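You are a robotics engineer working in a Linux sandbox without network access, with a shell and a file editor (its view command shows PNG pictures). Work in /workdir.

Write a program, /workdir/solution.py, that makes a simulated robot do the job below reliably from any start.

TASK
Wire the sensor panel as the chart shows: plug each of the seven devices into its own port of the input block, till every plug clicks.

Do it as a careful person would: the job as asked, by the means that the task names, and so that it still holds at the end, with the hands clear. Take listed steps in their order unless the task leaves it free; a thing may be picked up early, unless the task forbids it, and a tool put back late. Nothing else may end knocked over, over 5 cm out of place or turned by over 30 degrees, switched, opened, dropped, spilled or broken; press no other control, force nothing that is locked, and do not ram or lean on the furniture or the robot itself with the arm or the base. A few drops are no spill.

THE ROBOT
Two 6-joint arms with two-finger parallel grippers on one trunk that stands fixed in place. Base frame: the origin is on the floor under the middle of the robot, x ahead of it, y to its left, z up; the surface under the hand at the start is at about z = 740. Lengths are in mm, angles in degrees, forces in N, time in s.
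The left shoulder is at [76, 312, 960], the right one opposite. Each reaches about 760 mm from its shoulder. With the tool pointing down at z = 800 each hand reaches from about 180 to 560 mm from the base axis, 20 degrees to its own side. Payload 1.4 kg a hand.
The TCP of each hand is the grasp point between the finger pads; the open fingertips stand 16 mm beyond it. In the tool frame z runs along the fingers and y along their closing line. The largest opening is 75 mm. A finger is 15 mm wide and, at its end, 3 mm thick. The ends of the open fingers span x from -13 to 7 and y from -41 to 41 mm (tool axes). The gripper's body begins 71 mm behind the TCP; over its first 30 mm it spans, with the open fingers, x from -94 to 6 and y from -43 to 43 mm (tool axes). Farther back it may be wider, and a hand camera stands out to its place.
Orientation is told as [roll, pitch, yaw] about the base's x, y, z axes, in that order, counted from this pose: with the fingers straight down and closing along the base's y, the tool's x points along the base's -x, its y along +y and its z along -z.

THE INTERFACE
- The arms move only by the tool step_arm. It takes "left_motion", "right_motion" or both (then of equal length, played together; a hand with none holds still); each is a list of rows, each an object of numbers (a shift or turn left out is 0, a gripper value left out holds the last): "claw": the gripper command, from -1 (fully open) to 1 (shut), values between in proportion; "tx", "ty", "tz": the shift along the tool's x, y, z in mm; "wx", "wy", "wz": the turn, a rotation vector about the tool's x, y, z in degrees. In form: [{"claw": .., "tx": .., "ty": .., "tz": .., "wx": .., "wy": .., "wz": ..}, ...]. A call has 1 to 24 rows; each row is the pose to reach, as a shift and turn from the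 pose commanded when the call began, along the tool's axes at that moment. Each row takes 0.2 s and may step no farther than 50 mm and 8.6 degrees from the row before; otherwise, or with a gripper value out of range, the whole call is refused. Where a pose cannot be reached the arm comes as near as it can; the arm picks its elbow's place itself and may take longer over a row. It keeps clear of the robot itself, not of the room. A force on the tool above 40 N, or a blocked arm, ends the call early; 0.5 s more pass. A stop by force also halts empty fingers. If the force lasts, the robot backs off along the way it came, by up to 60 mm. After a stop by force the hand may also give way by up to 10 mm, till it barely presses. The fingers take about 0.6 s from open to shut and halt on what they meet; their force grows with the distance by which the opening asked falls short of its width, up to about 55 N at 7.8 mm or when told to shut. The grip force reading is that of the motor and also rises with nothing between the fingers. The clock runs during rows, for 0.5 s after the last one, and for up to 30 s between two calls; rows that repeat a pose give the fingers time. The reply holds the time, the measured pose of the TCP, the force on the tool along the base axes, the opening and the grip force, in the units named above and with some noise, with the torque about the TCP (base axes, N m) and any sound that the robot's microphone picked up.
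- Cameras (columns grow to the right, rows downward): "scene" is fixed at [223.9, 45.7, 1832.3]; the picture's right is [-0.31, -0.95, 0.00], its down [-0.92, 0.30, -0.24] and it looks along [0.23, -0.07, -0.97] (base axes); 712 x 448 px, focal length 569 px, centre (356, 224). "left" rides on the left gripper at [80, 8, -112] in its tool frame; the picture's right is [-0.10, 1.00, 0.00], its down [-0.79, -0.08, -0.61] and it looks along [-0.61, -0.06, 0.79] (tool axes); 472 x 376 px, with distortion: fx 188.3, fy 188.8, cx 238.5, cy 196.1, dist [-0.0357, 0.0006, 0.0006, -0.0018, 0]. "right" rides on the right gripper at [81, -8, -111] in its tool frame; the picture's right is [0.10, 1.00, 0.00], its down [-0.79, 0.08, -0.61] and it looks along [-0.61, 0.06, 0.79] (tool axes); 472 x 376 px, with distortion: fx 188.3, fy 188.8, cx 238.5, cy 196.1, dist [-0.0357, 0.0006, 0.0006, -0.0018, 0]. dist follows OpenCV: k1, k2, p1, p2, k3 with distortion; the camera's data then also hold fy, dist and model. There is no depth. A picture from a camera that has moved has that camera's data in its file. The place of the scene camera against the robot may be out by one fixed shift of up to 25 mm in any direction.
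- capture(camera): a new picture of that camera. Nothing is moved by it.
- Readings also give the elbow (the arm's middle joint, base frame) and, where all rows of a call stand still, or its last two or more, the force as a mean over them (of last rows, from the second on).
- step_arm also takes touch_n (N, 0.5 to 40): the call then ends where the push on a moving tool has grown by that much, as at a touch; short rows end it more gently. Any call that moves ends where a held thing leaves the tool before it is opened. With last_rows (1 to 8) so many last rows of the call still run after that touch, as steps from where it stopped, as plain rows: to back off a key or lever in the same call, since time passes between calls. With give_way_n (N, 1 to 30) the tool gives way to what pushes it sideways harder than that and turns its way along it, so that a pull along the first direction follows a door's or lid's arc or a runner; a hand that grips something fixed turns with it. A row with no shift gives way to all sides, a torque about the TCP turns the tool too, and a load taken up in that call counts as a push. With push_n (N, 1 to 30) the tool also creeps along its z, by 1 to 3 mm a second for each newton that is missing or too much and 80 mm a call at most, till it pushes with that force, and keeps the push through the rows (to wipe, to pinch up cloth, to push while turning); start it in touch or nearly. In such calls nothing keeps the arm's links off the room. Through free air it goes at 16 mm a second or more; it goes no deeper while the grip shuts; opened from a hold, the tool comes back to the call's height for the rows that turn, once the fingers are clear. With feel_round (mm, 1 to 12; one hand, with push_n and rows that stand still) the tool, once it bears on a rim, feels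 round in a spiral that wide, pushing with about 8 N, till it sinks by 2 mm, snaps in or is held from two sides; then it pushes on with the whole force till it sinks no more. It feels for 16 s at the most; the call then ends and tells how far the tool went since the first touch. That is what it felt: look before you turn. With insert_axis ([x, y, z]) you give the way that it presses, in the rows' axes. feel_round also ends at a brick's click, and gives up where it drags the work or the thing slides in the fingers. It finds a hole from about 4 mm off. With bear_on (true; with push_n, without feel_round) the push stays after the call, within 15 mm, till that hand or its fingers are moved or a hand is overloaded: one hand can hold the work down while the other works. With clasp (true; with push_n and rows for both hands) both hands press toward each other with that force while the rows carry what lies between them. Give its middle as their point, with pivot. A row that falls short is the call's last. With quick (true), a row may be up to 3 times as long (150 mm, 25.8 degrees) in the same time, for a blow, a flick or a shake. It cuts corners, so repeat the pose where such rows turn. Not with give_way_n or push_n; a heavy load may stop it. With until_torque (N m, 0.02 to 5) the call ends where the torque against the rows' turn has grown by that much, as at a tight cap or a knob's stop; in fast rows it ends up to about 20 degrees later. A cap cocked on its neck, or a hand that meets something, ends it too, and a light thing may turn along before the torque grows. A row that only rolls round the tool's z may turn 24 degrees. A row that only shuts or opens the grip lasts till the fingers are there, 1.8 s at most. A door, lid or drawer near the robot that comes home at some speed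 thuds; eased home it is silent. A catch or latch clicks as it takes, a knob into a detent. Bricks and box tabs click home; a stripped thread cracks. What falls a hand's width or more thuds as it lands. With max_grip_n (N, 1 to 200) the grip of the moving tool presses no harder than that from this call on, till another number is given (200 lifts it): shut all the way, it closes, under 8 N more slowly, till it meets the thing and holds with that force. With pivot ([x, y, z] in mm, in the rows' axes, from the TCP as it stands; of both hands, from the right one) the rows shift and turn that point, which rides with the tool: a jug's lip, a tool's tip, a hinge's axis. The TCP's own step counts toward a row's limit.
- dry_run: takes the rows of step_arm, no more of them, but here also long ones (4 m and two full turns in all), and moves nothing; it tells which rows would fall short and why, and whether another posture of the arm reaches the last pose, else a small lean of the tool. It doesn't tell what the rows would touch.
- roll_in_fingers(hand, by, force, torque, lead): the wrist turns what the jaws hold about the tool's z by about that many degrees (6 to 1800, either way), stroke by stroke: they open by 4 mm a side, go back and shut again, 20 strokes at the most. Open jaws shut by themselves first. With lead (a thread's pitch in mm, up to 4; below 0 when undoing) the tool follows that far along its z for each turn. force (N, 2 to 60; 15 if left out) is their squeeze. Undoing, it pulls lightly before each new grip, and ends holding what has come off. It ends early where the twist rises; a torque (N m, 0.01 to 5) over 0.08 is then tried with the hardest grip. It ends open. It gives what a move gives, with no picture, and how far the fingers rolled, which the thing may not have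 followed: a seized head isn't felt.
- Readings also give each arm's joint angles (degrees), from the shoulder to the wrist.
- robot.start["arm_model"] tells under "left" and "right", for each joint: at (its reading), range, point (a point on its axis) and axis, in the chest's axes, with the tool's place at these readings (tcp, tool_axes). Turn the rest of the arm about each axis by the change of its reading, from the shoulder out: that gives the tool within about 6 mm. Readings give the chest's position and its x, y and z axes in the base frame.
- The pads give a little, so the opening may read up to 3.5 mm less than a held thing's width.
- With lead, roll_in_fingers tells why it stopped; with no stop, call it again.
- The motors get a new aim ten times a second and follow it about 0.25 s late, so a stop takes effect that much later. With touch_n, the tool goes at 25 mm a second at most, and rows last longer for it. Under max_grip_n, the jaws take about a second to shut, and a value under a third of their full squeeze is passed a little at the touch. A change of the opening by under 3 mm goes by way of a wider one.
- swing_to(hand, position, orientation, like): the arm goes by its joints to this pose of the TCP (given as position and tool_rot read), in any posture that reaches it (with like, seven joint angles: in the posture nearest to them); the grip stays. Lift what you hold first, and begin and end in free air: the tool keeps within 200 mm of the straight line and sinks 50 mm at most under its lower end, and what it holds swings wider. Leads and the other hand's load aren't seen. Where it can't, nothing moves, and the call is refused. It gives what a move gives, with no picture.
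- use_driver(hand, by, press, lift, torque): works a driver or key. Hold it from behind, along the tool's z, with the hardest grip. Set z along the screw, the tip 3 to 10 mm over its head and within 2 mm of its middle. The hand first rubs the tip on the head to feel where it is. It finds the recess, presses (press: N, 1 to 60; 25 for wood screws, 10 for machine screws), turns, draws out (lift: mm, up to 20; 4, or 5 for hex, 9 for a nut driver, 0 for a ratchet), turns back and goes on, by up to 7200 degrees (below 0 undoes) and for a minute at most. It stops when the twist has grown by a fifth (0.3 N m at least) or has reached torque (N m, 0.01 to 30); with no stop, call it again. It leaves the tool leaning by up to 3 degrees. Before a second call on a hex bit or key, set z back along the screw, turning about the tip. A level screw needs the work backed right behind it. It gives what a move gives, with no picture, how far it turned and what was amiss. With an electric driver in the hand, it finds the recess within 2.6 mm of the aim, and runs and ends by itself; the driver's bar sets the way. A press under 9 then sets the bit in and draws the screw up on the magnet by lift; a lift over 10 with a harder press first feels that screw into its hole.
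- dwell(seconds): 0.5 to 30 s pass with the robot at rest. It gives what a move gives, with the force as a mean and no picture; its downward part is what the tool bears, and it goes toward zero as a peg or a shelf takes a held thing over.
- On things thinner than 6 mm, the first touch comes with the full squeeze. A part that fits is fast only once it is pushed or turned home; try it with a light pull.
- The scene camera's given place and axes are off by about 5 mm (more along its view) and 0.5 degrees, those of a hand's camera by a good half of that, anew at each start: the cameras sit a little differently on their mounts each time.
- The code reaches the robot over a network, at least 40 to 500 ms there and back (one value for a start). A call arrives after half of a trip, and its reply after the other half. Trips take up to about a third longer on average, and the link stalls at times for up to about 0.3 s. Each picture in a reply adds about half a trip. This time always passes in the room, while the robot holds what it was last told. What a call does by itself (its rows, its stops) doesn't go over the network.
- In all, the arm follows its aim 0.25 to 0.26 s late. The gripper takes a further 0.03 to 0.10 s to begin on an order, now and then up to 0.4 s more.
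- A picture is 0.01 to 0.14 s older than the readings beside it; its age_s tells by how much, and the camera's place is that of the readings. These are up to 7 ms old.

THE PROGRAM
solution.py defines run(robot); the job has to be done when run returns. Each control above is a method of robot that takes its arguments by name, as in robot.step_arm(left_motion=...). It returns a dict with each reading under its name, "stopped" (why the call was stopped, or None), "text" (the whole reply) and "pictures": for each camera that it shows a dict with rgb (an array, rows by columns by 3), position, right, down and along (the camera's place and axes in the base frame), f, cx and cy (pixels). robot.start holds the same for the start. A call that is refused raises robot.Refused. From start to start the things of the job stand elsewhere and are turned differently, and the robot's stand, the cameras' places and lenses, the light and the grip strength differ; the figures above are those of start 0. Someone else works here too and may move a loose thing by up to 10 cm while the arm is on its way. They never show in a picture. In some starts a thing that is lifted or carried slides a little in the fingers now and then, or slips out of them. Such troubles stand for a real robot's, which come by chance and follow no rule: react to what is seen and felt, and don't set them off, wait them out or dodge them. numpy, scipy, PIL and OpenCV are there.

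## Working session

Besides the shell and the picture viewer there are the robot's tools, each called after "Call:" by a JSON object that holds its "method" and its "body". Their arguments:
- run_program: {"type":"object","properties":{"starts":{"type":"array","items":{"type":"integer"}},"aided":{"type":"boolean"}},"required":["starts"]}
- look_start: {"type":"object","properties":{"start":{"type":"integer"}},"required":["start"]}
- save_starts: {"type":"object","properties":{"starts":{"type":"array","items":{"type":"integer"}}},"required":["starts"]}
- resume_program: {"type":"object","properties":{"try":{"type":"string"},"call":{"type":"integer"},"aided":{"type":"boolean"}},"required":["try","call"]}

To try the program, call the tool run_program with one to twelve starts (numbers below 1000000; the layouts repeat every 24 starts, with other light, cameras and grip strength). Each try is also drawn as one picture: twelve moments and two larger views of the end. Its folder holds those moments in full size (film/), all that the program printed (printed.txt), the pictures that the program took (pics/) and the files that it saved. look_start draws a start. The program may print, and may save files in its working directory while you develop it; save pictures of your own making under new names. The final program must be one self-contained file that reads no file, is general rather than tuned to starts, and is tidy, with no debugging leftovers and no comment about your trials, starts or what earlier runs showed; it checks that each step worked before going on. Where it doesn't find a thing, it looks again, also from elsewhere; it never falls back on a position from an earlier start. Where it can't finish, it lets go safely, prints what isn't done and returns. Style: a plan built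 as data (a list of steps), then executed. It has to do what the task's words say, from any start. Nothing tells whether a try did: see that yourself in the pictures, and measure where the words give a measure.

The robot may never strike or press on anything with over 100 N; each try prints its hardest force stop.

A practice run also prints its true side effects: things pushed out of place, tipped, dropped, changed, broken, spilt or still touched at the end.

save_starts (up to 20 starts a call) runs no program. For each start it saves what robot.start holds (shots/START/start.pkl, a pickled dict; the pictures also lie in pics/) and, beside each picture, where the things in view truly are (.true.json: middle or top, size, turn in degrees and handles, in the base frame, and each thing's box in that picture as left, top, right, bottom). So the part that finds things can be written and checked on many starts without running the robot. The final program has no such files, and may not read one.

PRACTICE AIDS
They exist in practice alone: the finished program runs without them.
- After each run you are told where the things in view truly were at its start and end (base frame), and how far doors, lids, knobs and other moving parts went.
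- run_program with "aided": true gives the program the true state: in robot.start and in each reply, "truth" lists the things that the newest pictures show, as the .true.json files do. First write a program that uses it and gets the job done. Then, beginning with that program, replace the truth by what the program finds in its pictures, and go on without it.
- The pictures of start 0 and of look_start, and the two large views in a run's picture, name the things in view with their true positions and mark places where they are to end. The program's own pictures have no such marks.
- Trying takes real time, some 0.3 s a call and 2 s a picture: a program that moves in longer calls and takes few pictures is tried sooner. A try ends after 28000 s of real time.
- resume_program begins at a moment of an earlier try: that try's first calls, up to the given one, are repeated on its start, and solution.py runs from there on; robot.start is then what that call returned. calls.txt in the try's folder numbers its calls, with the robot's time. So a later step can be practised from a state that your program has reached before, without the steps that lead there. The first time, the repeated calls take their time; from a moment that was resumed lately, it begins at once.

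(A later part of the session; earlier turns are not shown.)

```bash
cd /workdir; wc -l src/*; cat src/0_head.py src/1_job_data.py src/a_geometry.py src/b_view.py
```

```text
   10 src/0_head.py
    5 src/1_job_data.py
   98 src/a_geometry.py
  149 src/b_view.py
   91 src/c_panel.py
   52 src/d_hand.py
  206 src/e_plugs.py
   42 src/f_chain.py
  226 src/g_arm.py
   87 src/h_bench.py
  200 src/i_planning.py
  303 src/j_actions.py
 1469 total
import functools
import itertools
import math
from dataclasses import dataclass, replace

import cv2
import numpy as np
from scipy.spatial import cKDTree
from scipy.spatial.distance import cdist
from scipy.spatial.transform import Rotation

# The chart's rows: device, port. Far ports come first, so that the hand never has to reach past a plugged lead.
WIRING = [('NETWORK', 'NET'), ('SUPPLY', '24 V'), ('BIN B', '1'), ('VACUUM', '2'), ('BIN A', '3'), ('BIN C', '5'), ('NEST', '6')]

TABLE_Z, AHEAD, MAX_GAP = 740.0, 460.0, 75.0


# ---------------------------------------------------------------- geometry

UP = np.array([0.0, 0.0, 1.0])
DOWN_POSE = np.diag([-1.0, 1.0, -1.0])


def unit(v):
    v = np.asarray(v, float)
    return v / (np.linalg.norm(v, axis=-1, keepdims=True) + 1e-12)


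def rot(axis, degrees):
    return cv2.Rodrigues(unit(axis) * math.radians(degrees))[0]


def rotvec(R):
    return Rotation.from_matrix(R).as_rotvec()


def pose(R, p):
    T = np.eye(4)
    T[:3, :3], T[:3, 3] = R, p
    return T


def inv(T):
    return pose(T[:3, :3].T, -T[:3, :3].T @ T[:3, 3])


def placed(T, points):
    return np.asarray(points, float) @ T[:3, :3].T + T[:3, 3]


def shifted(T, by):
    return pose(T[:3, :3], T[:3, 3] + by)


def nudged(T, d):
    """T shifted by d[:3] (mm) and turned about its own origin by d[3:] (radians), in the outer axes."""
    return pose(cv2.Rodrigues(np.asarray(d[3:], float))[0] @ T[:3, :3], T[:3, 3] + d[:3])


def difference(A, B):
    """The nudge that takes A to B."""
    return np.r_[B[:3, 3] - A[:3, 3], rotvec(B[:3, :3] @ A[:3, :3].T)]


def between(A, B, share):
    return nudged(A, share * difference(A, B))


def apart(A, B):
    """Distance (mm) and angle (degrees) between two poses."""
    d = difference(A, B)
    return np.linalg.norm(d[:3]), math.degrees(np.linalg.norm(d[3:]))


def squared_up(columns):
    u, _, vt = np.linalg.svd(np.array(columns, float).T)
    return u @ vt


def tool_axes(yaw, tilt):
    """At yaw 0 the hand's camera is on the robot's side of the fingers; a positive tilt lowers it."""
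    return rot(UP, yaw) @ rot([0, 1, 0], -tilt) @ DOWN_POSE


def glide(A, B, most_mm, most_degrees):
    """Poses from just after A to B. Roll, tilt and yaw change evenly, so the wrist never turns round the back."""
    mm = apart(A, B)[0]
    a, b = Rotation.from_matrix([A[:3, :3] @ DOWN_POSE, B[:3, :3] @ DOWN_POSE]).as_euler('xyz', degrees=True)
    count = max(1, math.ceil(max(mm / most_mm, np.linalg.norm(b - a) / most_degrees)))
    shares = np.arange(1, count + 1)[:, None] / count
    turns = Rotation.from_euler('xyz', a + shares * (b - a), degrees=True).as_matrix() @ DOWN_POSE
    return [pose(R, p) for R, p in zip(turns, A[:3, 3] + shares * (B[:3, 3] - A[:3, 3]))]


def heading(degrees, rise=0.0):
    a, b = np.broadcast_arrays(np.radians(degrees), np.radians(rise))
    return np.stack([np.cos(a) * np.cos(b), np.sin(a) * np.cos(b), np.sin(b)], -1)


def bearing_of(v):
    return math.degrees(math.atan2(v[1], v[0]))


def rise_of(v):
    return math.degrees(math.atan2(v[2], math.hypot(v[0], v[1])))


def grid(*ranges):
    return np.stack(np.meshgrid(*ranges, indexing='ij'), -1).reshape(-1, len(ranges)).astype(float)


def ramp(value, low, high):
    return np.clip((value - low) / (high - low), 0, 1)


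# ---------------------------------------------------------------- pictures

def sample(image, uv):
    flat = uv.reshape(-1, 2).astype(np.float32)
    n = len(flat)
    flat = np.concatenate([flat, np.zeros((1024 - n % 1024, 2), np.float32)]).reshape(-1, 1024, 2)
    out = cv2.remap(image, flat, None, cv2.INTER_LINEAR, borderMode=cv2.BORDER_REPLICATE)
    return out.reshape((-1,) + image.shape[2:])[:n].reshape(uv.shape[:-1] + image.shape[2:])


class View:
    """A picture and the pose T of its camera (camera axes: right, down, along)."""

    def __init__(self, picture):
        self.rgb = np.asarray(picture['rgb'])[:, :, :3].astype(np.float32)
        self.height, self.width = self.rgb.shape[:2]
        self.focus = np.array([picture['f'], picture.get('fy', picture['f'])])
        self.centre = np.array([picture['cx'], picture['cy']])
        self.distortion = [float(k) for k in picture.get('dist', [0] * 5)]
        self.told = pose(squared_up([picture['right'], picture['down'], picture['along']]), picture['position'])
        self.T = self.told
        self.blind = np.zeros((self.height, self.width), bool)
        r, g, b = np.moveaxis(self.rgb, 2, 0)
        total = r + g + b + 40
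        self.channel = {'light': 0.5 * np.log(total), 'yellow': (r + g - 2 * b) / total, 'green': 3 * (g - r) / total}
        table = self.channel['yellow'] < -0.09
        self.table_level = float(np.median(b[table])) if table.sum() > 3000 else None
        self.table_tone = float(np.percentile(self.channel['yellow'][table], 30)) if table.sum() > 3000 else -0.2
        self.tints = {}

    def project(self, points, T=None):
        T = self.T if T is None else T
        Q = (np.asarray(points, float) - T[:3, 3]) @ T[:3, :3]
        z = np.maximum(Q[..., 2], 1e-3)
        x, y = np.clip(Q[..., 0] / z, -2.5, 2.5), np.clip(Q[..., 1] / z, -2.5, 2.5)
        k1, k2, p1, p2, _ = self.distortion
        r2 = np.minimum(x * x + y * y, 6.0)
        g = 1 + k1 * r2 + k2 * r2 * r2
        x, y = x * g + 2 * p1 * x * y + p2 * (r2 + 2 * x * x), y * g + p1 * (r2 + 2 * y * y) + 2 * p2 * x * y
        return np.stack([x, y], -1) * self.focus + self.centre

    def shows(self, uv):
        u, v = np.round(uv[..., 0]).astype(int), np.round(uv[..., 1]).astype(int)
        inside = (u >= 2) & (u < self.width - 2) & (v >= 2) & (v < self.height - 2)
        return inside & ~self.blind[np.clip(v, 0, self.height - 1), np.clip(u, 0, self.width - 1)]

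    def cover(self, bodies, grow, T=None):
        """Mask of the convex bodies (each a set of points), grown by so many pixels."""
        T = self.T if T is None else T
        mask = np.zeros(self.blind.shape, np.uint8)
        for body in bodies:
            uv = self.project(body[(body - T[:3, 3]) @ T[:3, 2] > 5], T)
            if len(uv) > 2:
                cv2.fillConvexPoly(mask, cv2.convexHull(np.round(uv).astype(np.int32)), 1)
        return cv2.dilate(mask, cv2.getStructuringElement(cv2.MORPH_ELLIPSE, (2 * grow + 1,) * 2)) > 0


class Outline:
    """Points on the edges of a known body; a camera's pose is found by laying them on a picture's edges."""

    def __init__(self):
        self.rows, self.boxes = [], []

    def add(self, point, along, out, channel, sign, faces=(UP, -UP), part=''):
        """`sign` is 1 where the channel is higher inside the body, -1 where it is lower, 0 where either may be."""
        self.rows.append((point, along, out, *faces, channel, sign, part))

    def add_box(self, low, high, channel, sign, spacing):
        low, high, eye = np.array(low, float), np.array(high, float), np.eye(3)
        self.boxes.append((low, high))
        for i, sj, sk in itertools.product(range(3), (-1, 1), (-1, 1)):
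            face_j, face_k = sj * eye[(i + 1) % 3], sk * eye[(i + 2) % 3]
            count = round((high[i] - low[i]) / spacing)
            for step in range(1, count):
                point = (low + high) / 2 + (high - low) * ((step / count - 0.5) * eye[i] + (face_j + face_k) / 2)
                self.add(point, eye[i], face_j + face_k, channel, sign, (face_j, face_k))

    def add_dark_disc(self, centre, radius, part=''):
        for out in heading(np.arange(0, 360, 30)):
            self.add(centre + radius * out, np.cross(UP, out), out, 'light', -1, part=part)

    def finish(self):
        (self.point, self.along, self.out, self.face1, self.face2,
         self.channel, self.sign, self.part) = (np.array(column) for column in zip(*self.rows))
        return self

    def distance(self, points):
        """From the body's boxes; below zero inside one."""
        low, high = np.moveaxis(np.array(self.boxes), 1, 0)
        beyond = np.maximum(low - points[:, None], points[:, None] - high)
        return (np.linalg.norm(np.maximum(beyond, 0), axis=2) + np.minimum(beyond.max(2), 0)).min(1)

    def hides(self, eye, points):
        ray = eye - points
        ray = np.where(np.abs(ray) < 1e-6, 1e-6, ray)
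        hidden = np.zeros(points.shape[:-1], bool)
        for low, high in self.boxes:
            a, b = (low + 0.3 - points) / ray, (high - 0.3 - points) / ray
            enter, leave = np.minimum(a, b).max(-1), np.maximum(a, b).min(-1)
            hidden |= (enter < leave) & (leave > 0) & (enter < 1)
        return hidden

    def match(self, view, T, reach, without=()):
        """The points in sight, their pixels and normals, how far off along these an edge is seen, and whether one is."""
        ray = unit(T[:3, 3] - self.point)
        f1, f2 = (ray * self.face1).sum(1), (ray * self.face2).sum(1)
        use = np.where(self.sign == 0, np.maximum(f1, f2) > 0.05, (f1 * f2 < 0) & (np.maximum(f1, f2) > 0.2))
        uv = view.project(self.point, T)
        use &= view.shows(uv) & (ray @ T[:3, 2] < -0.3) & ~np.isin(self.part, list(without))
        use[use] = ~self.hides(T[:3, 3], self.point[use])
        index, uv = np.flatnonzero(use), uv[use]
        normal = unit(view.project(self.point[index] + 0.5 * self.along[index], T) - uv)[:, ::-1] * [1, -1]
        normal *= np.sign(((view.project(self.point[index] + 0.5 * self.out[index], T) - uv) * normal).sum(1))[:, None]
        steps = np.arange(-reach - 1.5, reach + 1.6, 0.5)
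        spots = uv[:, None] + normal[:, None] * steps[:, None]
        profile = np.zeros(spots.shape[:2], np.float32)
        for name, image in view.channel.items():
            rows = self.channel[index] == name
            profile[rows] = sample(image, spots[rows])
        drop, sign = profile[:, :-4] - profile[:, 4:], self.sign[index][:, None]
        drop = np.where(sign == 0, np.abs(drop), drop * sign)
        middle = drop[:, 1:-1]
        peak = (middle >= drop[:, :-2]) & (middle > drop[:, 2:]) & (middle > 0.045)
        score = peak * np.sqrt(np.abs(middle)) * (1 - 0.5 * (steps[3:-3] / reach) ** 2)
        i, k = np.arange(len(index)), score.argmax(1)
        a, b, c = drop[i, k], drop[i, k + 1], drop[i, k + 2]
        offset = steps[k + 3] + 0.25 * (a - c) / np.minimum(a - 2 * b + c, -1e-6)
        return index, uv, normal, offset, (score[i, k] > 0) & view.shows(spots[i, k + 3])

    def track(self, view, T, reaches, spread, without=()):
        """The fitted camera pose, the share of edge points that it explains, and its information matrix."""
        start, prior = T, np.repeat(spread, 3) ** -2.0
        for reach in reaches:
            index, uv, normal, offset, found = self.match(view, T, reach, without)
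            if found.sum() < 25:
                return start, 0.0, np.zeros((6, 6))
            points, seen, normal = self.point[index[found]], (uv + normal * offset[:, None])[found], normal[found]
            now = view.project(points, T)
            error = ((seen - now) * normal).sum(1)
            J = np.stack([((view.project(points, nudged(T, d)) - now) * normal).sum(1) for d in np.eye(6) * 1e-4], 1) * 1e4
            moved, step = difference(start, T), np.zeros(6)
            for _ in range(4):
                weight = 0.5 / (1 + ((error - J @ step) / max(0.4, 0.25 * reach)) ** 2) ** 2
                information = J.T @ (J * weight[:, None])
                step = np.linalg.solve(information + np.diag(prior), J.T @ (weight * error) - prior * moved)
            T = nudged(T, step)
        return T, float((np.abs(error - J @ step) < 0.8).sum() / len(index)), information
```

```bash
cd /workdir; cat src/g_arm.py src/h_bench.py
```

```text
class Arm:
    """One arm. Its readings are off by degrees, so each picture of the panel teaches a model of where it truly is.

    Poses that go in and out of this class are true ones, in the panel's frame.
    """

    LINK_MASS = np.array([1.5, 1.0, 0.45, 0.35, 0.8])
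    YIELD = np.degrees(1 / np.array([80, 80, 80, 40, 10, 10]))      # degrees per N m
    MOST_LEAD = 120.0       # an aim that is farther from the hand counts as a blocked arm
    IDLE_FRICTION = np.array([0.42, 0.33, 0.38, 0.68, 0.72, 0.78])      # degrees by which an unloaded joint trails its aim
    # Prior spread of the model: the panel's place; each joint's offset, flex under load and play; the camera's mount.
    SPREAD = np.r_[25, 25, 8, 0.008, 0.008, 0.08, np.radians([1, 1.5, 1.5, 3, 3, 3]), np.radians([0.01, 0.15, 0.3, 0.8, 0.8, 0.01]),
                   np.radians([0.15] * 6), [1.5] * 3, [0.005] * 3]

    def __init__(self, robot, side):
        self.robot, self.side, self.sign = robot, side, 1 if side == 'left' else -1
        self.chain = Chain(robot.start, side)
        self.base = pose(np.eye(3), [-AHEAD, 0, -TABLE_Z])      # the robot's base in the panel's frame
        self.model, self.sightings, self.drift = np.zeros(len(self.SPREAD)), [], np.zeros(6)
        self.sag, self.stickiness = np.zeros(6), np.ones(6)
        self.table_level = 120.0
        self.aim, self.aim_is_sure, self.clicked = None, False, False
        self.take(robot.start)
        self.rest = np.array([0.0, 20, 115, 60, 90, 0])
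        self.told_mount = self.mount = inv(self.reading) @ View(robot.start['pictures'][side]).told

    def take(self, reply):
        turn = Rotation.from_euler('xyz', reply[self.side + '_tool_rot'], degrees=True).as_matrix()
        self.reading = pose(turn @ DOWN_POSE, reply[self.side + '_position'])
        self.aim = self.reading if self.aim is None else self.aim
        self.gap = reply[self.side + '_finger_gap']
        self.joints = list(reply[self.side + '_joint angles'])
        self.q = self.chain.solve(self.reading, np.array(self.joints)[Chain.JOINTS], 0)[0]
        self.trail = self.chain.solve(self.aim, self.q, 0)[0] - self.q

    # ---- where the hand truly is

    def load(self, q):
        """Rough torque of the arm's weight on each joint."""
        F, P, A = self.chain.forward(q)
        lever = np.array([(P[1] + P[2]) / 2, (P[2] + P[3]) / 2, (P[3] + P[4]) / 2, P[4], 0.7 * P[5] + 0.3 * F[:3, 3]]) - P[:, None]
        reach = lever[..., 0] * A[:, None, 1] - lever[..., 1] * A[:, None, 0]
        return np.triu(reach, -1) @ self.LINK_MASS * 9.81e-3

    def camera(self, q, play, with_jacobian=False):
        m, load = self.model, self.load(q)
        F, P, A = self.chain.forward(q + np.degrees(m[6:12] + m[12:18] * load + m[18:24] * play))
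        B = nudged(np.eye(4), m[:6]) @ self.base
        C = B @ F @ self.mount @ nudged(np.eye(4), m[24:])
        if not with_jacobian:
            return C
        A, R, eye, zero = A @ B[:3, :3].T, C[:3, :3], np.eye(3), np.zeros((3, 3))
        joints = np.vstack([np.cross(A, C[:3, 3] - placed(B, P)).T, A.T])
        return C, np.hstack([np.block([[eye, np.cross(eye, C[:3, 3] - m[:3]).T], [zero, eye]]),
                             joints, joints * load, joints * play, np.block([[R, zero], [zero, R]])])

    def learn(self, T, information):
        covariance = 0.4 * np.linalg.inv(information + 1e-6 * np.eye(6)) + np.diag([0.5] * 3 + [0.003] * 3) ** 2
        self.sightings.append((self.q, self.play(), T, np.linalg.inv(covariance)))
        for _ in range(4 if len(self.sightings) < 4 else 1):
            H = np.diag(self.SPREAD ** -2.0)
            g = -H @ self.model
            for q, play, seen, weight in self.sightings[:8] + self.sightings[8:][-60:]:
                C, J = self.camera(q, play, True)
                error = difference(C, seen)
                weight = weight / (1 + (len(self.sightings) > 3) * (error @ weight @ error) / 25)
                H, g = H + J.T @ weight @ J, g + J.T @ weight @ error
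            self.model = self.model + np.linalg.solve(H, g)

    def play(self):
        return np.clip(self.trail / 0.5, -1, 1)

    def tool(self, q=None):
        camera = self.camera(self.q, self.play()) if q is None else self.camera(q, np.zeros(6))
        return nudged(camera, self.drift) @ inv(self.mount)

    def joints_for(self, T, q=None, margin=4.0):
        """Joint readings that put the tool at T, or None."""
        q = self.q if q is None else q
        for allowed in (30, 5, 1):
            q, miss = self.chain.solve(self.chain.forward(q)[0] @ inv(self.tool(q)) @ T, q, margin)
            if miss > allowed:
                return None
        return q

    # ---- looking

    def snapshot(self):
        view = View(self.robot.capture(camera=self.side)['pictures'][self.side])
        view.blind = view.cover(hand_silhouette(self.gap), 2, self.mount)
        view.table_level = self.table_level = view.table_level or self.table_level
        q = self.chain.solve(view.told @ inv(self.told_mount), self.q, 0)[0]
        self.q, self.trail = q, self.trail + self.q - q
        return view

    def look(self, without=()):
        """A picture with the true pose of its camera; `without` names sockets that are plugged."""
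        view = self.snapshot()
        expected = self.camera(self.q, self.play())
        if len(self.sightings) < 4:
            T, share, information = lock_on_panel(view, expected, without)
        else:
            spread = (3, 0.015) if len(self.sightings) < 8 else (1.2, 0.005)
            T, share, information = PANEL.track(view, expected, [5, 4, 3, 2, 2], spread, without)
            if 0 < share < 0.5:
                wider = PANEL.track(view, expected, [12, 10, 8, 6, 4, 3, 2, 2], (6, 0.03), without)
                T, share, information = wider if wider[1] > share + 0.15 else (T, share, information)
        view.locked, self.drift = share > (0.6 if len(self.sightings) < 4 else 0.42), np.zeros(6)
        if view.locked:
            self.learn(T, information)
            self.drift = difference(self.camera(self.q, self.play()), T)
        view.T = nudged(self.camera(self.q, self.play()), self.drift)
        note(f'look {self.side} share {share:.2f} surprise', difference(expected, T) * [1, 1, 1, 57.3, 57.3, 57.3]); keep(self, view) #DEV
        return view

    def find_fingers(self, views):
        """Corrects the camera's mount from pictures of the open fingers. Tells whether they were seen."""
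        outline, fits = finger_outline(self.gap), []
        for view in views:
            view.blind = np.zeros_like(view.blind)
            fits.append(outline.track(view, self.told_mount, [9, 8, 6, 5, 4, 3, 2, 2], (3, 0.004)))
        offsets = [difference(self.told_mount, T) for T, share, _ in fits if share > 0.6]
        note('fingers', [(round(f[1], 2), difference(self.told_mount, f[0])[:3]) for f in fits]) #DEV
        if offsets:
            self.mount = nudged(self.told_mount, np.median(offsets, 0))
        return bool(offsets)

    # ---- moving

    def confirm_aim(self):
        """Rows count from the robot's commanded pose, which no reading tells. A swing to where the hand is sets it."""
        angles = Rotation.from_matrix(self.reading[:3, :3] @ DOWN_POSE).as_euler('xyz', degrees=True)
        try:
            reply = self.robot.swing_to(hand=self.side, position=self.reading[:3, 3].tolist(), orientation=angles.tolist(), like=self.joints)
        except self.robot.Refused as why:
            note('swing refused', why) #DEV
            return
        self.aim, self.aim_is_sure = self.reading, not reply['stopped']
        self.take(reply)

    def send(self, aims, gap=None, **options):
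        """Plays the aims (poses as the robot reads them), split into rows of allowed length. Returns the last reply."""
        poses = [self.aim]
        for aim in aims:
            last, (mm, degrees) = poses[-1], apart(poses[-1], aim)
            parts = math.ceil(max(mm / 48, degrees / 8.3, 1e-6))
            poses += [between(last, aim, (i + 1) / parts) for i in range(parts)]
        for first in range(1, len(poses), 24):
            part = poses[first:first + 24]
            rows = [dict(zip(('tx', 'ty', 'tz', 'wx', 'wy', 'wz'), np.r_[D[:3, 3], np.degrees(rotvec(D[:3, :3]))].round(4).tolist()))
                    for D in inv(self.aim) @ np.array(part)]
            if gap is not None:
                rows = [{**row, 'claw': float(np.clip(1 - 2 * gap / MAX_GAP, -1, 1))} for row in rows]
            reply = self.robot.step_arm(**{self.side + '_motion': rows}, **options)
            reply['cut'] = bool(reply['stopped']) or 'out of reach' in reply['text']
            self.aim, self.aim_is_sure = (None, False) if reply['cut'] else (part[-1], self.aim_is_sure)
            self.take(reply)
            self.clicked = self.clicked or 'snap' in reply['text']
            if reply['cut']:
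                break
        return reply

    def friction(self, q, torque=0.0):
        """Degrees by which each joint trails a moving aim."""
        return self.stickiness * (self.IDLE_FRICTION + 0.16 * self.YIELD * np.abs(self.load(q) + torque))

    def aim_at(self, q):
        return self.chain.forward(np.clip(q + self.sag, self.chain.low + 1, self.chain.high - 1))[0]

    def follow(self, path, gap=None, speed=1.0, free=True, **options):
        """Goes through the joint waypoints, each joint's aim leading by its friction. `free`: it ends in free air."""
        if not self.aim_is_sure:
            self.confirm_aim()
        aims, before = [], self.q
        for q in path:
            step = q - before
            mm, degrees = apart(self.chain.forward(before)[0], self.chain.forward(q)[0])
            count = max(1, math.ceil(max(mm / 42, degrees / 7.5, np.abs(step).max() / 9) / speed))
            way = np.clip(step / 0.12, -1, 1)
            lead = way * self.friction(q)
            aims += [self.aim_at(before + share * step + lead) for share in np.arange(1, count + 1) / count]
            before = q
        reply = self.send(aims + aims[-1:], gap, **options)
        miss = np.clip(before - self.q, -1, 1)
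        note('  follow', int(free), 'miss', before - self.q, 'way', way.round(), 'sag', self.sag, 'stick', self.stickiness, 'q', self.q.round()) #DEV
        if free and not reply['cut']:
            self.sag = np.clip(0.9 * self.sag + 0.45 * miss, -1.5, 1.5)
            self.stickiness = np.clip(self.stickiness + 0.08 * miss * way, 0.6, 1.6)
        return reply

    def leaning(self, T, point, force):
        """The aim that holds the tool at T while its `point` presses with this force: the joints are springs."""
        q = self.joints_for(T, margin=1.0)
        q = self.q if q is None else q
        F, origins, axes = self.chain.forward(q)
        torque = np.cross(axes, placed(F, point) - origins) @ (self.base[:3, :3].T @ force) / 1000
        aims = (self.aim_at(q + share * self.YIELD * torque) for share in np.arange(1, 0, -0.04))
        return next((aim for aim in aims if apart(aim, self.reading)[0] < self.MOST_LEAD), self.aim)

    def ease_through(self, aims, rows):
        stops = [self.aim, *aims]
        return self.send([between(a, b, share) for a, b in zip(stops, aims) for share in np.arange(1, rows + 1) / rows] + aims[-1:] * 2)

    def relax(self):
        return self.ease_through([self.aim_at(self.q)], 3)

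    def straight(self, A, B, q):
        """Joint waypoints along the straight line from A to B, or None."""
        path = []
        for T in glide(A, B, 40, 15):
            q = self.joints_for(T, q, margin=2.5)
            if q is None:
                return None
            path.append(q)
        return path

    def line(self, T, **options):
        """Goes straight to T. Tells whether the move ran to its end."""
        path = self.straight(self.tool(), T, self.q)
        if path is None: note('line unreachable') #DEV
        return path is not None and not self.follow(path, **options)['cut']

    def grip(self, gap, **options):
        return self.send([self.aim] * 3, gap, **options)


# ---------------------------------------------------------------- what stands in the way

SEATED_DEPTH, TETHER = 11.0, 240.0


def colour_of(socket):
    return {**DEVICES, **PORTS}[socket][2]


def standing(socket):
    return Plug(colour_of(socket), SOCKETS[socket] - SEATED_DEPTH * UP, -UP)


def arch(a, b):
    """The likely course of a cable from plug a to plug b."""
    s = np.linspace(0, 1, 40)[:, None]
    ends = a.at(PLUG_LENGTH), b.at(PLUG_LENGTH)
    curves = [(1 - s) ** 3 * ends[0] + 3 * (1 - s) ** 2 * s * (ends[0] - pull * a.axis) + 3 * (1 - s) * s ** 2 * (ends[1] - pull * b.axis)
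              + s ** 3 * ends[1] for pull in range(20, 200, 15)]
    return min(curves, key=lambda curve: abs(np.linalg.norm(np.diff(curve, axis=0), axis=1).sum() - CABLE_LENGTH))


class Bench:
    """The table as last seen: the panel, the plugs and cables, and tall things such as the chart."""

    CELL = 4.0
    XS, YS = np.arange(-320, 400, CELL), np.arange(-600, 601, CELL)
    CELLS = grid(XS, YS, [0]).reshape(len(XS), len(YS), 3)
    ON_PANEL = (np.abs(CELLS[..., :2]) < np.add(PLATE, 12)).all(2)

    def __init__(self):
        self.plugged = []
        self.arches = {}
        self.loose = {1: [], -1: []}
        self.failed_grips = []
        self.seen_bare = np.zeros(self.ON_PANEL.shape, bool)
        self.note_table([])
        self.arrange()

    def note_table(self, views):
        """Whatever is beyond the panel and has never shown the table's blue counts as a tall thing."""
        for view in views:
            uv = view.project(self.CELLS)
            self.seen_bare |= (sample(view.channel['yellow'], uv) < view.table_tone / 2) & view.shows(uv)
        bare = cv2.morphologyEx(self.seen_bare.astype(np.uint8), cv2.MORPH_OPEN, np.ones((2, 2)), borderValue=0)
        self.top = cv2.morphologyEx(bare | self.ON_PANEL, cv2.MORPH_CLOSE, np.ones((9, 9))) > 0
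        tall = (~self.top & (self.CELLS[..., 0] > PLATE[0] + 45)).astype(np.uint8)
        self.from_tall = self.CELL * (cv2.distanceTransform(1 - tall, cv2.DIST_L2, 5) - cv2.distanceTransform(tall, cv2.DIST_L2, 5))
        self.from_edge = self.CELL * cv2.distanceTransform((self.top & ~self.ON_PANEL).astype(np.uint8), cv2.DIST_L2, 5)

    def lookup(self, plan, points):
        return sample(plan, (points[..., 1::-1] - [self.YS[0], self.XS[0]]) / self.CELL)

    def arrange(self, but=None):
        """Gathers the obstacles, leaving out one plug and its cable."""
        def tree(parts):
            return cKDTree(np.vstack([[0, 0, -500], *parts]))
        backs, loose = np.arange(6, 50, 5.0), [plug for plug in self.loose[1] + self.loose[-1] if plug is not but]
        cables = np.vstack([[0, 0, -500], *[plug.cable for plug in loose], *self.arches.values()])
        if but is not None:
            cables = cables[cdist(cables, but.cable[:22]).min(1) > 7]
        self.fixed = tree([standing(socket).at(backs) for socket in self.plugged] + [centre - 7 * UP for centre in [*SOCKETS.values(), CAP]])
        self.movable, self.bendable = tree([plug.at(backs) for plug in loose]), tree([cables])

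    def lift(self, plug):
        """Forgets a plug that the hand has taken, with the rest of its lead."""
        for side, plugs in self.loose.items():
            self.loose[side] = [other for other in plugs if other is not plug and np.linalg.norm(other.at(PLUG_LENGTH) - plug.cable[-1]) > 8]
        self.arrange()

    def room(self, poses, balls):
        """For each pose of these balls: their distance from fixed things, from loose plugs and from cables."""
        points = np.concatenate([placed(T, balls[:, :3]) for T in poses])
        radius, fingertip = np.tile(balls[:, 3], len(poses)), np.tile((balls[:, 2] > 0) & (balls[:, 3] == 0), len(poses))
        from_tall = self.lookup(self.from_tall, points)
        ground = np.minimum(points[:, 2], PANEL.distance(points)) + 6 * fingertip      # the fingertips may graze
        fixed = np.min([ground, np.maximum(from_tall, (points[:, 2] - 70 + 2 * from_tall) / 2.2) - 6,
                        self.fixed.query(points, distance_upper_bound=90)[0] - 8.5 + 3 * fingertip], 0)
        distances = [fixed, self.movable.query(points, distance_upper_bound=90)[0] - 8, self.bendable.query(points, distance_upper_bound=90)[0] - CABLE_RADIUS]
        return np.minimum(np.stack(distances, 1) - radius[:, None], 99).reshape(len(poses), len(balls), 3).min(1)

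    def crowding(self, poses, balls, margins):
        """For each pose a cost that grows as the balls come nearer than the margins; about 10 at a touch."""
        short = np.maximum(1 - self.room(poses, balls) / margins, 0)
        return (np.minimum(short, [99, 2, 1.5]) ** 2) @ [16.0, 5.0, 1.5]
```

```bash
cd /workdir; cat src/i_planning.py
```

```text
# ---------------------------------------------------------------- choosing grips and ways

OPEN_GAP, NARROW_GAP, HOLD_GAP, RELEASE_GAP, GRIP_BACK = 32.0, 24.0, 14.0, 28.0, 33.0
ABOVE_PLUG, ABOVE_SOCKET = 45.0, 22.0
LAID_RADIUS, HANG_RADIUS, HANG_HEIGHT = 182.0, 250.0, 345.0      # of a lead's free end about the socket of its other end


@dataclass
class Grip:
    plug: Plug              # for a grip on the cable: a plug in line with the cable at that place
    back: float             # how far behind the plug's tip the pads are
    tool: np.ndarray
    gap: float = OPEN_GAP
    cost: float = 0.0
    way: object = None #DEV


def moved(plug, T):
    return Plug(plug.colour, placed(T, plug.tip), T[:3, :3] @ plug.axis, plug.score)


def laden_balls(held):
    backs = np.arange(5, PLUG_LENGTH, 8)
    return np.vstack([hand_balls(HOLD_GAP), np.c_[held.at(backs), plug_radius(backs) - 3]])


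def grip_on(plug, back, lean, roll, skew, gap):
    """`lean` lies between fingers and plug, with the camera on the nose's side; `roll` is about the plug, `skew` across it."""
    closing = rot(plug.axis, roll) @ unit(np.cross(plug.axis, UP))
    over = np.cross(closing, plug.axis)
    c, s = math.cos(math.radians(lean)), math.sin(math.radians(lean))
    R = rot(over, skew) @ np.stack([s * plug.axis + c * over, closing, c * plug.axis - s * over], 1)
    fingertips = hand_balls(gap)[hand_balls(gap)[:, 2] > 12, :3]
    lowest = plug.at(back)[2] + ((fingertips - PAD) @ R[2]).min()
    return Grip(plug, back, pose(R, plug.at(back) + np.clip(-lowest, -2.5, 2.5) * over - R @ PAD), gap)


def socket_grips(plug):
    """Grips that leave the hand clear of the panel when the plug points down."""
    ideal = float(np.clip(59 + 0.6 * rise_of(plug.axis), 48, 62))
    for lean, roll, skew, gap in grid([ideal, min(ideal + 4, 63), ideal - 4], [0, -8, 8, -16, 16], [0, -10, 10, -20, 20, -28, 28], [OPEN_GAP, NARROW_GAP]):
        if gap == OPEN_GAP or abs(skew) <= 10:
            grip = grip_on(plug, GRIP_BACK, lean, roll, skew, gap)
            grip.cost = ((lean - ideal) / 6) ** 2 + (roll / 10) ** 2 + (skew / 14) ** 2 + 2 * (gap < OPEN_GAP)
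            grip.way = np.array([lean, roll, skew, gap]).round() #DEV
            yield grip


def moving_grips(plug, cable):
    """Grips from above, on the plug or on the cable behind it, that are good for putting the plug elsewhere."""
    places = [(plug, GRIP_BACK, OPEN_GAP, 0), (plug, GRIP_BACK, NARROW_GAP, 2)]
    for i in range(2, min(len(cable) - 2, 20), 3):
        back, axis = PLUG_LENGTH + CABLE_STEP * i, unit(cable[i - 2] - cable[i + 2])
        places += [(Plug(plug.colour, cable[i] + back * axis, axis), back, NARROW_GAP, 4 + i / 2)] * bool(abs(axis[2]) < 0.85)
    for thing, back, gap, cost in places:
        for slope, roll, skew in grid([65, 85, 105, 125], [0, -18, 18], [0, -22, 22]):
            grip = grip_on(thing, back, slope + rise_of(thing.axis), roll, skew, gap)
            grip.cost = cost + ((slope - 85) / 30) ** 2 + (roll / 15) ** 2 + (skew / 14) ** 2
            grip.way = np.array([slope, roll, skew, gap, back]).round() #DEV
            yield grip


def best_grip(arm, bench, grips, limit):
    """The cheapest of these grips that the arm reaches and that costs less than the limit, or None."""
    grips, best = [grip for grip in grips if grip.cost < limit], None
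    for gap in {grip.gap for grip in grips}:
        some = [grip for grip in grips if grip.gap == gap]
        costs = np.max([bench.crowding([shifted(grip.tool, height * UP) for grip in some], hand_balls(opening), [5, 6, 4])
                        for height, opening in ((0, gap), (0, HOLD_GAP + 4), (20, gap))], 0)
        for grip, cost in zip(some, costs):
            grip.cost += cost + 6 * sum(math.exp(-np.hypot(*np.divide(apart(T, grip.tool), [12, 20])) ** 2) for T in bench.failed_grips)
    for grip in sorted(grips, key=lambda grip: grip.cost)[:70]:
        if grip.cost > limit:
            break
        q = arm.joints_for(grip.tool, arm.rest)
        if q is not None:
            grip.cost += (max(60 - q[2], 0) / 12) ** 2
            if grip.cost < limit and arm.joints_for(shifted(grip.tool, ABOVE_PLUG * UP), q) is not None:
                best, limit = grip, grip.cost
    return best


def resting_places(arm, bench, colour, socket=None):
    """Places on the table from which a plug is easy to take, cheapest first; `socket` holds the lead's other end."""
    if socket is None:
        x, y, pointing = grid(np.arange(-170, 91, 32), np.arange(230, 460, 38), [150, 180, 210, 240, 270]).T
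        centres, costs = np.c_[x, arm.sign * y, 0 * x], ((pointing - 250) / 80) ** 2
    else:
        bearing = np.arange(55, 156, 5.0)
        centres, pointing, costs = SOCKETS[socket] + LAID_RADIUS * heading(arm.sign * bearing), bearing + 27, ((bearing - 100) / 30) ** 2
    centres[:, 2], axes = REST_HEIGHT, heading(arm.sign * pointing)
    plugs = [Plug(colour, centre + GRIP_BACK * axis, axis) for centre, axis in zip(centres, axes)]
    spine = centres[:, None] + np.array([-20, 0, 25, 50])[:, None] * axes[:, None]
    for spare, weight in ((bench.lookup(bench.from_edge, spine) - 10, 12), (bench.movable.query(spine)[0] - 12, 12), (bench.bendable.query(spine)[0], 3)):
        costs = costs + weight * np.maximum(1 - spare.min(1) / 30, 0) ** 2
    ways = [[grip_on(plug, GRIP_BACK, 63, 0, skew, OPEN_GAP).tool for plug in plugs] for skew in (0, -18, 18)]
    costs = costs + np.min([bench.crowding(poses, hand_balls(OPEN_GAP), [12, 16, 4]) + 1.5 * (i > 0) for i, poses in enumerate(ways)], 0)
    places = []
    for index in np.argsort(costs)[:80]:
        q = arm.joints_for(ways[0][index], arm.rest)
        if q is not None:
            places.append((costs[index] + (max(65 - q[2], 0) / 12) ** 2, plugs[index]))
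    return sorted(places, key=lambda place: place[0])


def lay_down_pose(arm, bench, held, socket=None):
    """The tool's pose that puts the held plug on a resting place, or None."""
    now = moved(held, arm.tool())
    level = Rotation.align_vectors([now.axis * [1, 1, 0]], [now.axis])[0].as_matrix() @ arm.tool()[:3, :3]
    places = resting_places(arm, bench, held.colour, socket)
    for cost, plug in sorted(places, key=lambda place: place[0] + np.linalg.norm(place[1].tip - now.tip) / 100):
        R = rot(UP, bearing_of(plug.axis) - bearing_of(now.axis)) @ level
        T = pose(R, plug.tip + 2 * UP - R @ held.tip)
        for height in (0, 10, 20, 35):
            if bench.room([shifted(T, height * UP)], hand_balls(OPEN_GAP))[0, 0] > 2 and arm.joints_for(shifted(T, height * UP), arm.rest) is not None:
                note('lay down', plug.at(33).round(), round(bearing_of(plug.axis)), height, round(cost, 1)) #DEV
                return shifted(T, height * UP)
    return None


def hang_pose(arm, bench, held, socket):
    """The tool's pose that lets the lead's free end dangle beyond its resting place, or None."""
    for cost, plug in resting_places(arm, bench, held.colour, socket)[:3]:
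        over = SOCKETS[socket] + HANG_RADIUS * unit((plug.at(GRIP_BACK) - SOCKETS[socket]) * [1, 1, 0])
        for give in (0, -15, -30, -45, -60):
            R = upright(held, -10 * arm.sign, over, give)[:3, :3]
            tail = over * [1, 1, 0] + [-25 + 0.3 * give, 0, HANG_HEIGHT]
            T = pose(R, tail - R @ held.at(PLUG_LENGTH))
            q = arm.joints_for(T, arm.rest, margin=12.0)
            if q is not None and arm.joints_for(shifted(T, -75 * UP), q, margin=8.0) is not None:
                note('hang for', plug.at(33).round(), round(cost, 1), 'give', give, q.round()) #DEV
                return T
    return None


def upright(held, yaw, tip, give=0.0):
    """The tool's pose that points the held plug down at `tip`; `give` lowers the camera's side by so many degrees."""
    R = tool_axes(yaw, 60)
    R = rot(R[:, 1], -give) @ Rotation.align_vectors([-UP], [R @ held.axis])[0].as_matrix() @ R
    return pose(R, tip - R @ held.tip)


def backed_off(T, yaw):
    return shifted(T, 15 * UP - 35 * heading(yaw))


def best_yaws(arm, bench, held, socket):
    """The directions from which the hand can push the held plug into the socket, cheapest first."""
    seat, choices = standing(socket).tip, []
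    for yaw in np.arange(-110, 111, 5.0):
        hover, pushed = upright(held, yaw, SOCKETS[socket] + ABOVE_SOCKET * UP), upright(held, yaw, seat, give=3)
        q = arm.joints_for(pushed, arm.rest, margin=5.0)
        if q is not None and arm.joints_for(hover, q) is not None:
            leaving = [upright(held, yaw, seat), backed_off(upright(held, yaw, seat), yaw)]
            cost = bench.crowding([hover, pushed], hand_balls(HOLD_GAP), [9, 9, 14]).sum()
            cost += bench.crowding(leaving, hand_balls(RELEASE_GAP), [6, 6, 8]).max()
            choices.append((cost + ((yaw + 20 * arm.sign) / 60) ** 2, yaw))
    note('yaws', [(int(y), round(c, 1)) for c, y in sorted(choices)[:6]]) #DEV
    return [yaw for _, yaw in sorted(choices)]


def route(arm, bench, goal, balls, strain=None):
    """Joint waypoints to the goal: straight, or by way of a place over each end. `strain` prices the pull on a cable."""
    def leg(A, B):
        poses = glide(A, B, 22, 10)
        cost = bench.crowding(poses, balls, [14, 12, 16]) + (0 if strain is None else np.array([strain(T) for T in poses]))
        return apart(A, B)[0] / 60 + cost.sum()

    def ways_out(T):
        back = unit(np.cross(UP, T[:3, 1]))
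        places = [shifted(T, height * UP + aside) for height in (0, 40, 85, 130, 175) if T[2, 3] + height < 290 or not height
                  for aside in (np.zeros(3), 60 * back, [-70, 0, 0], [-140, 0, 0])]
        return [(leg(T, place), place) for place in places if arm.joints_for(place, arm.rest) is not None] or [(0, T)]

    def walk(stops):
        path = [arm.q]
        for A, B in zip(stops, stops[1:]):
            part = arm.straight(A, B, path[-1])
            if part is None:
                return None
            path += part
        return path[1:]

    start = arm.tool()
    best_cost, best = leg(start, goal), walk([start, goal])
    if best and best_cost < apart(start, goal)[0] / 60 + 1.5:
        return best
    best_cost = best_cost if best else math.inf
    pairs = [(a + b, apart(A, B)[0] / 60, A, B) for (a, A), (b, B) in itertools.product(ways_out(start), ways_out(goal))]
    for ends, length, A, B in sorted(pairs, key=lambda pair: pair[0] + pair[1])[:150]:
        if ends + length > best_cost:
            break
        cost = ends + leg(A, B)
        path = walk([start, A, B, goal]) if cost < best_cost - 0.3 else None
        if path:
            best_cost, best = cost, path
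    note('route cost', round(best_cost, 1), 'length', round(apart(start, goal)[0] / 60, 1)) #DEV
    return best
```

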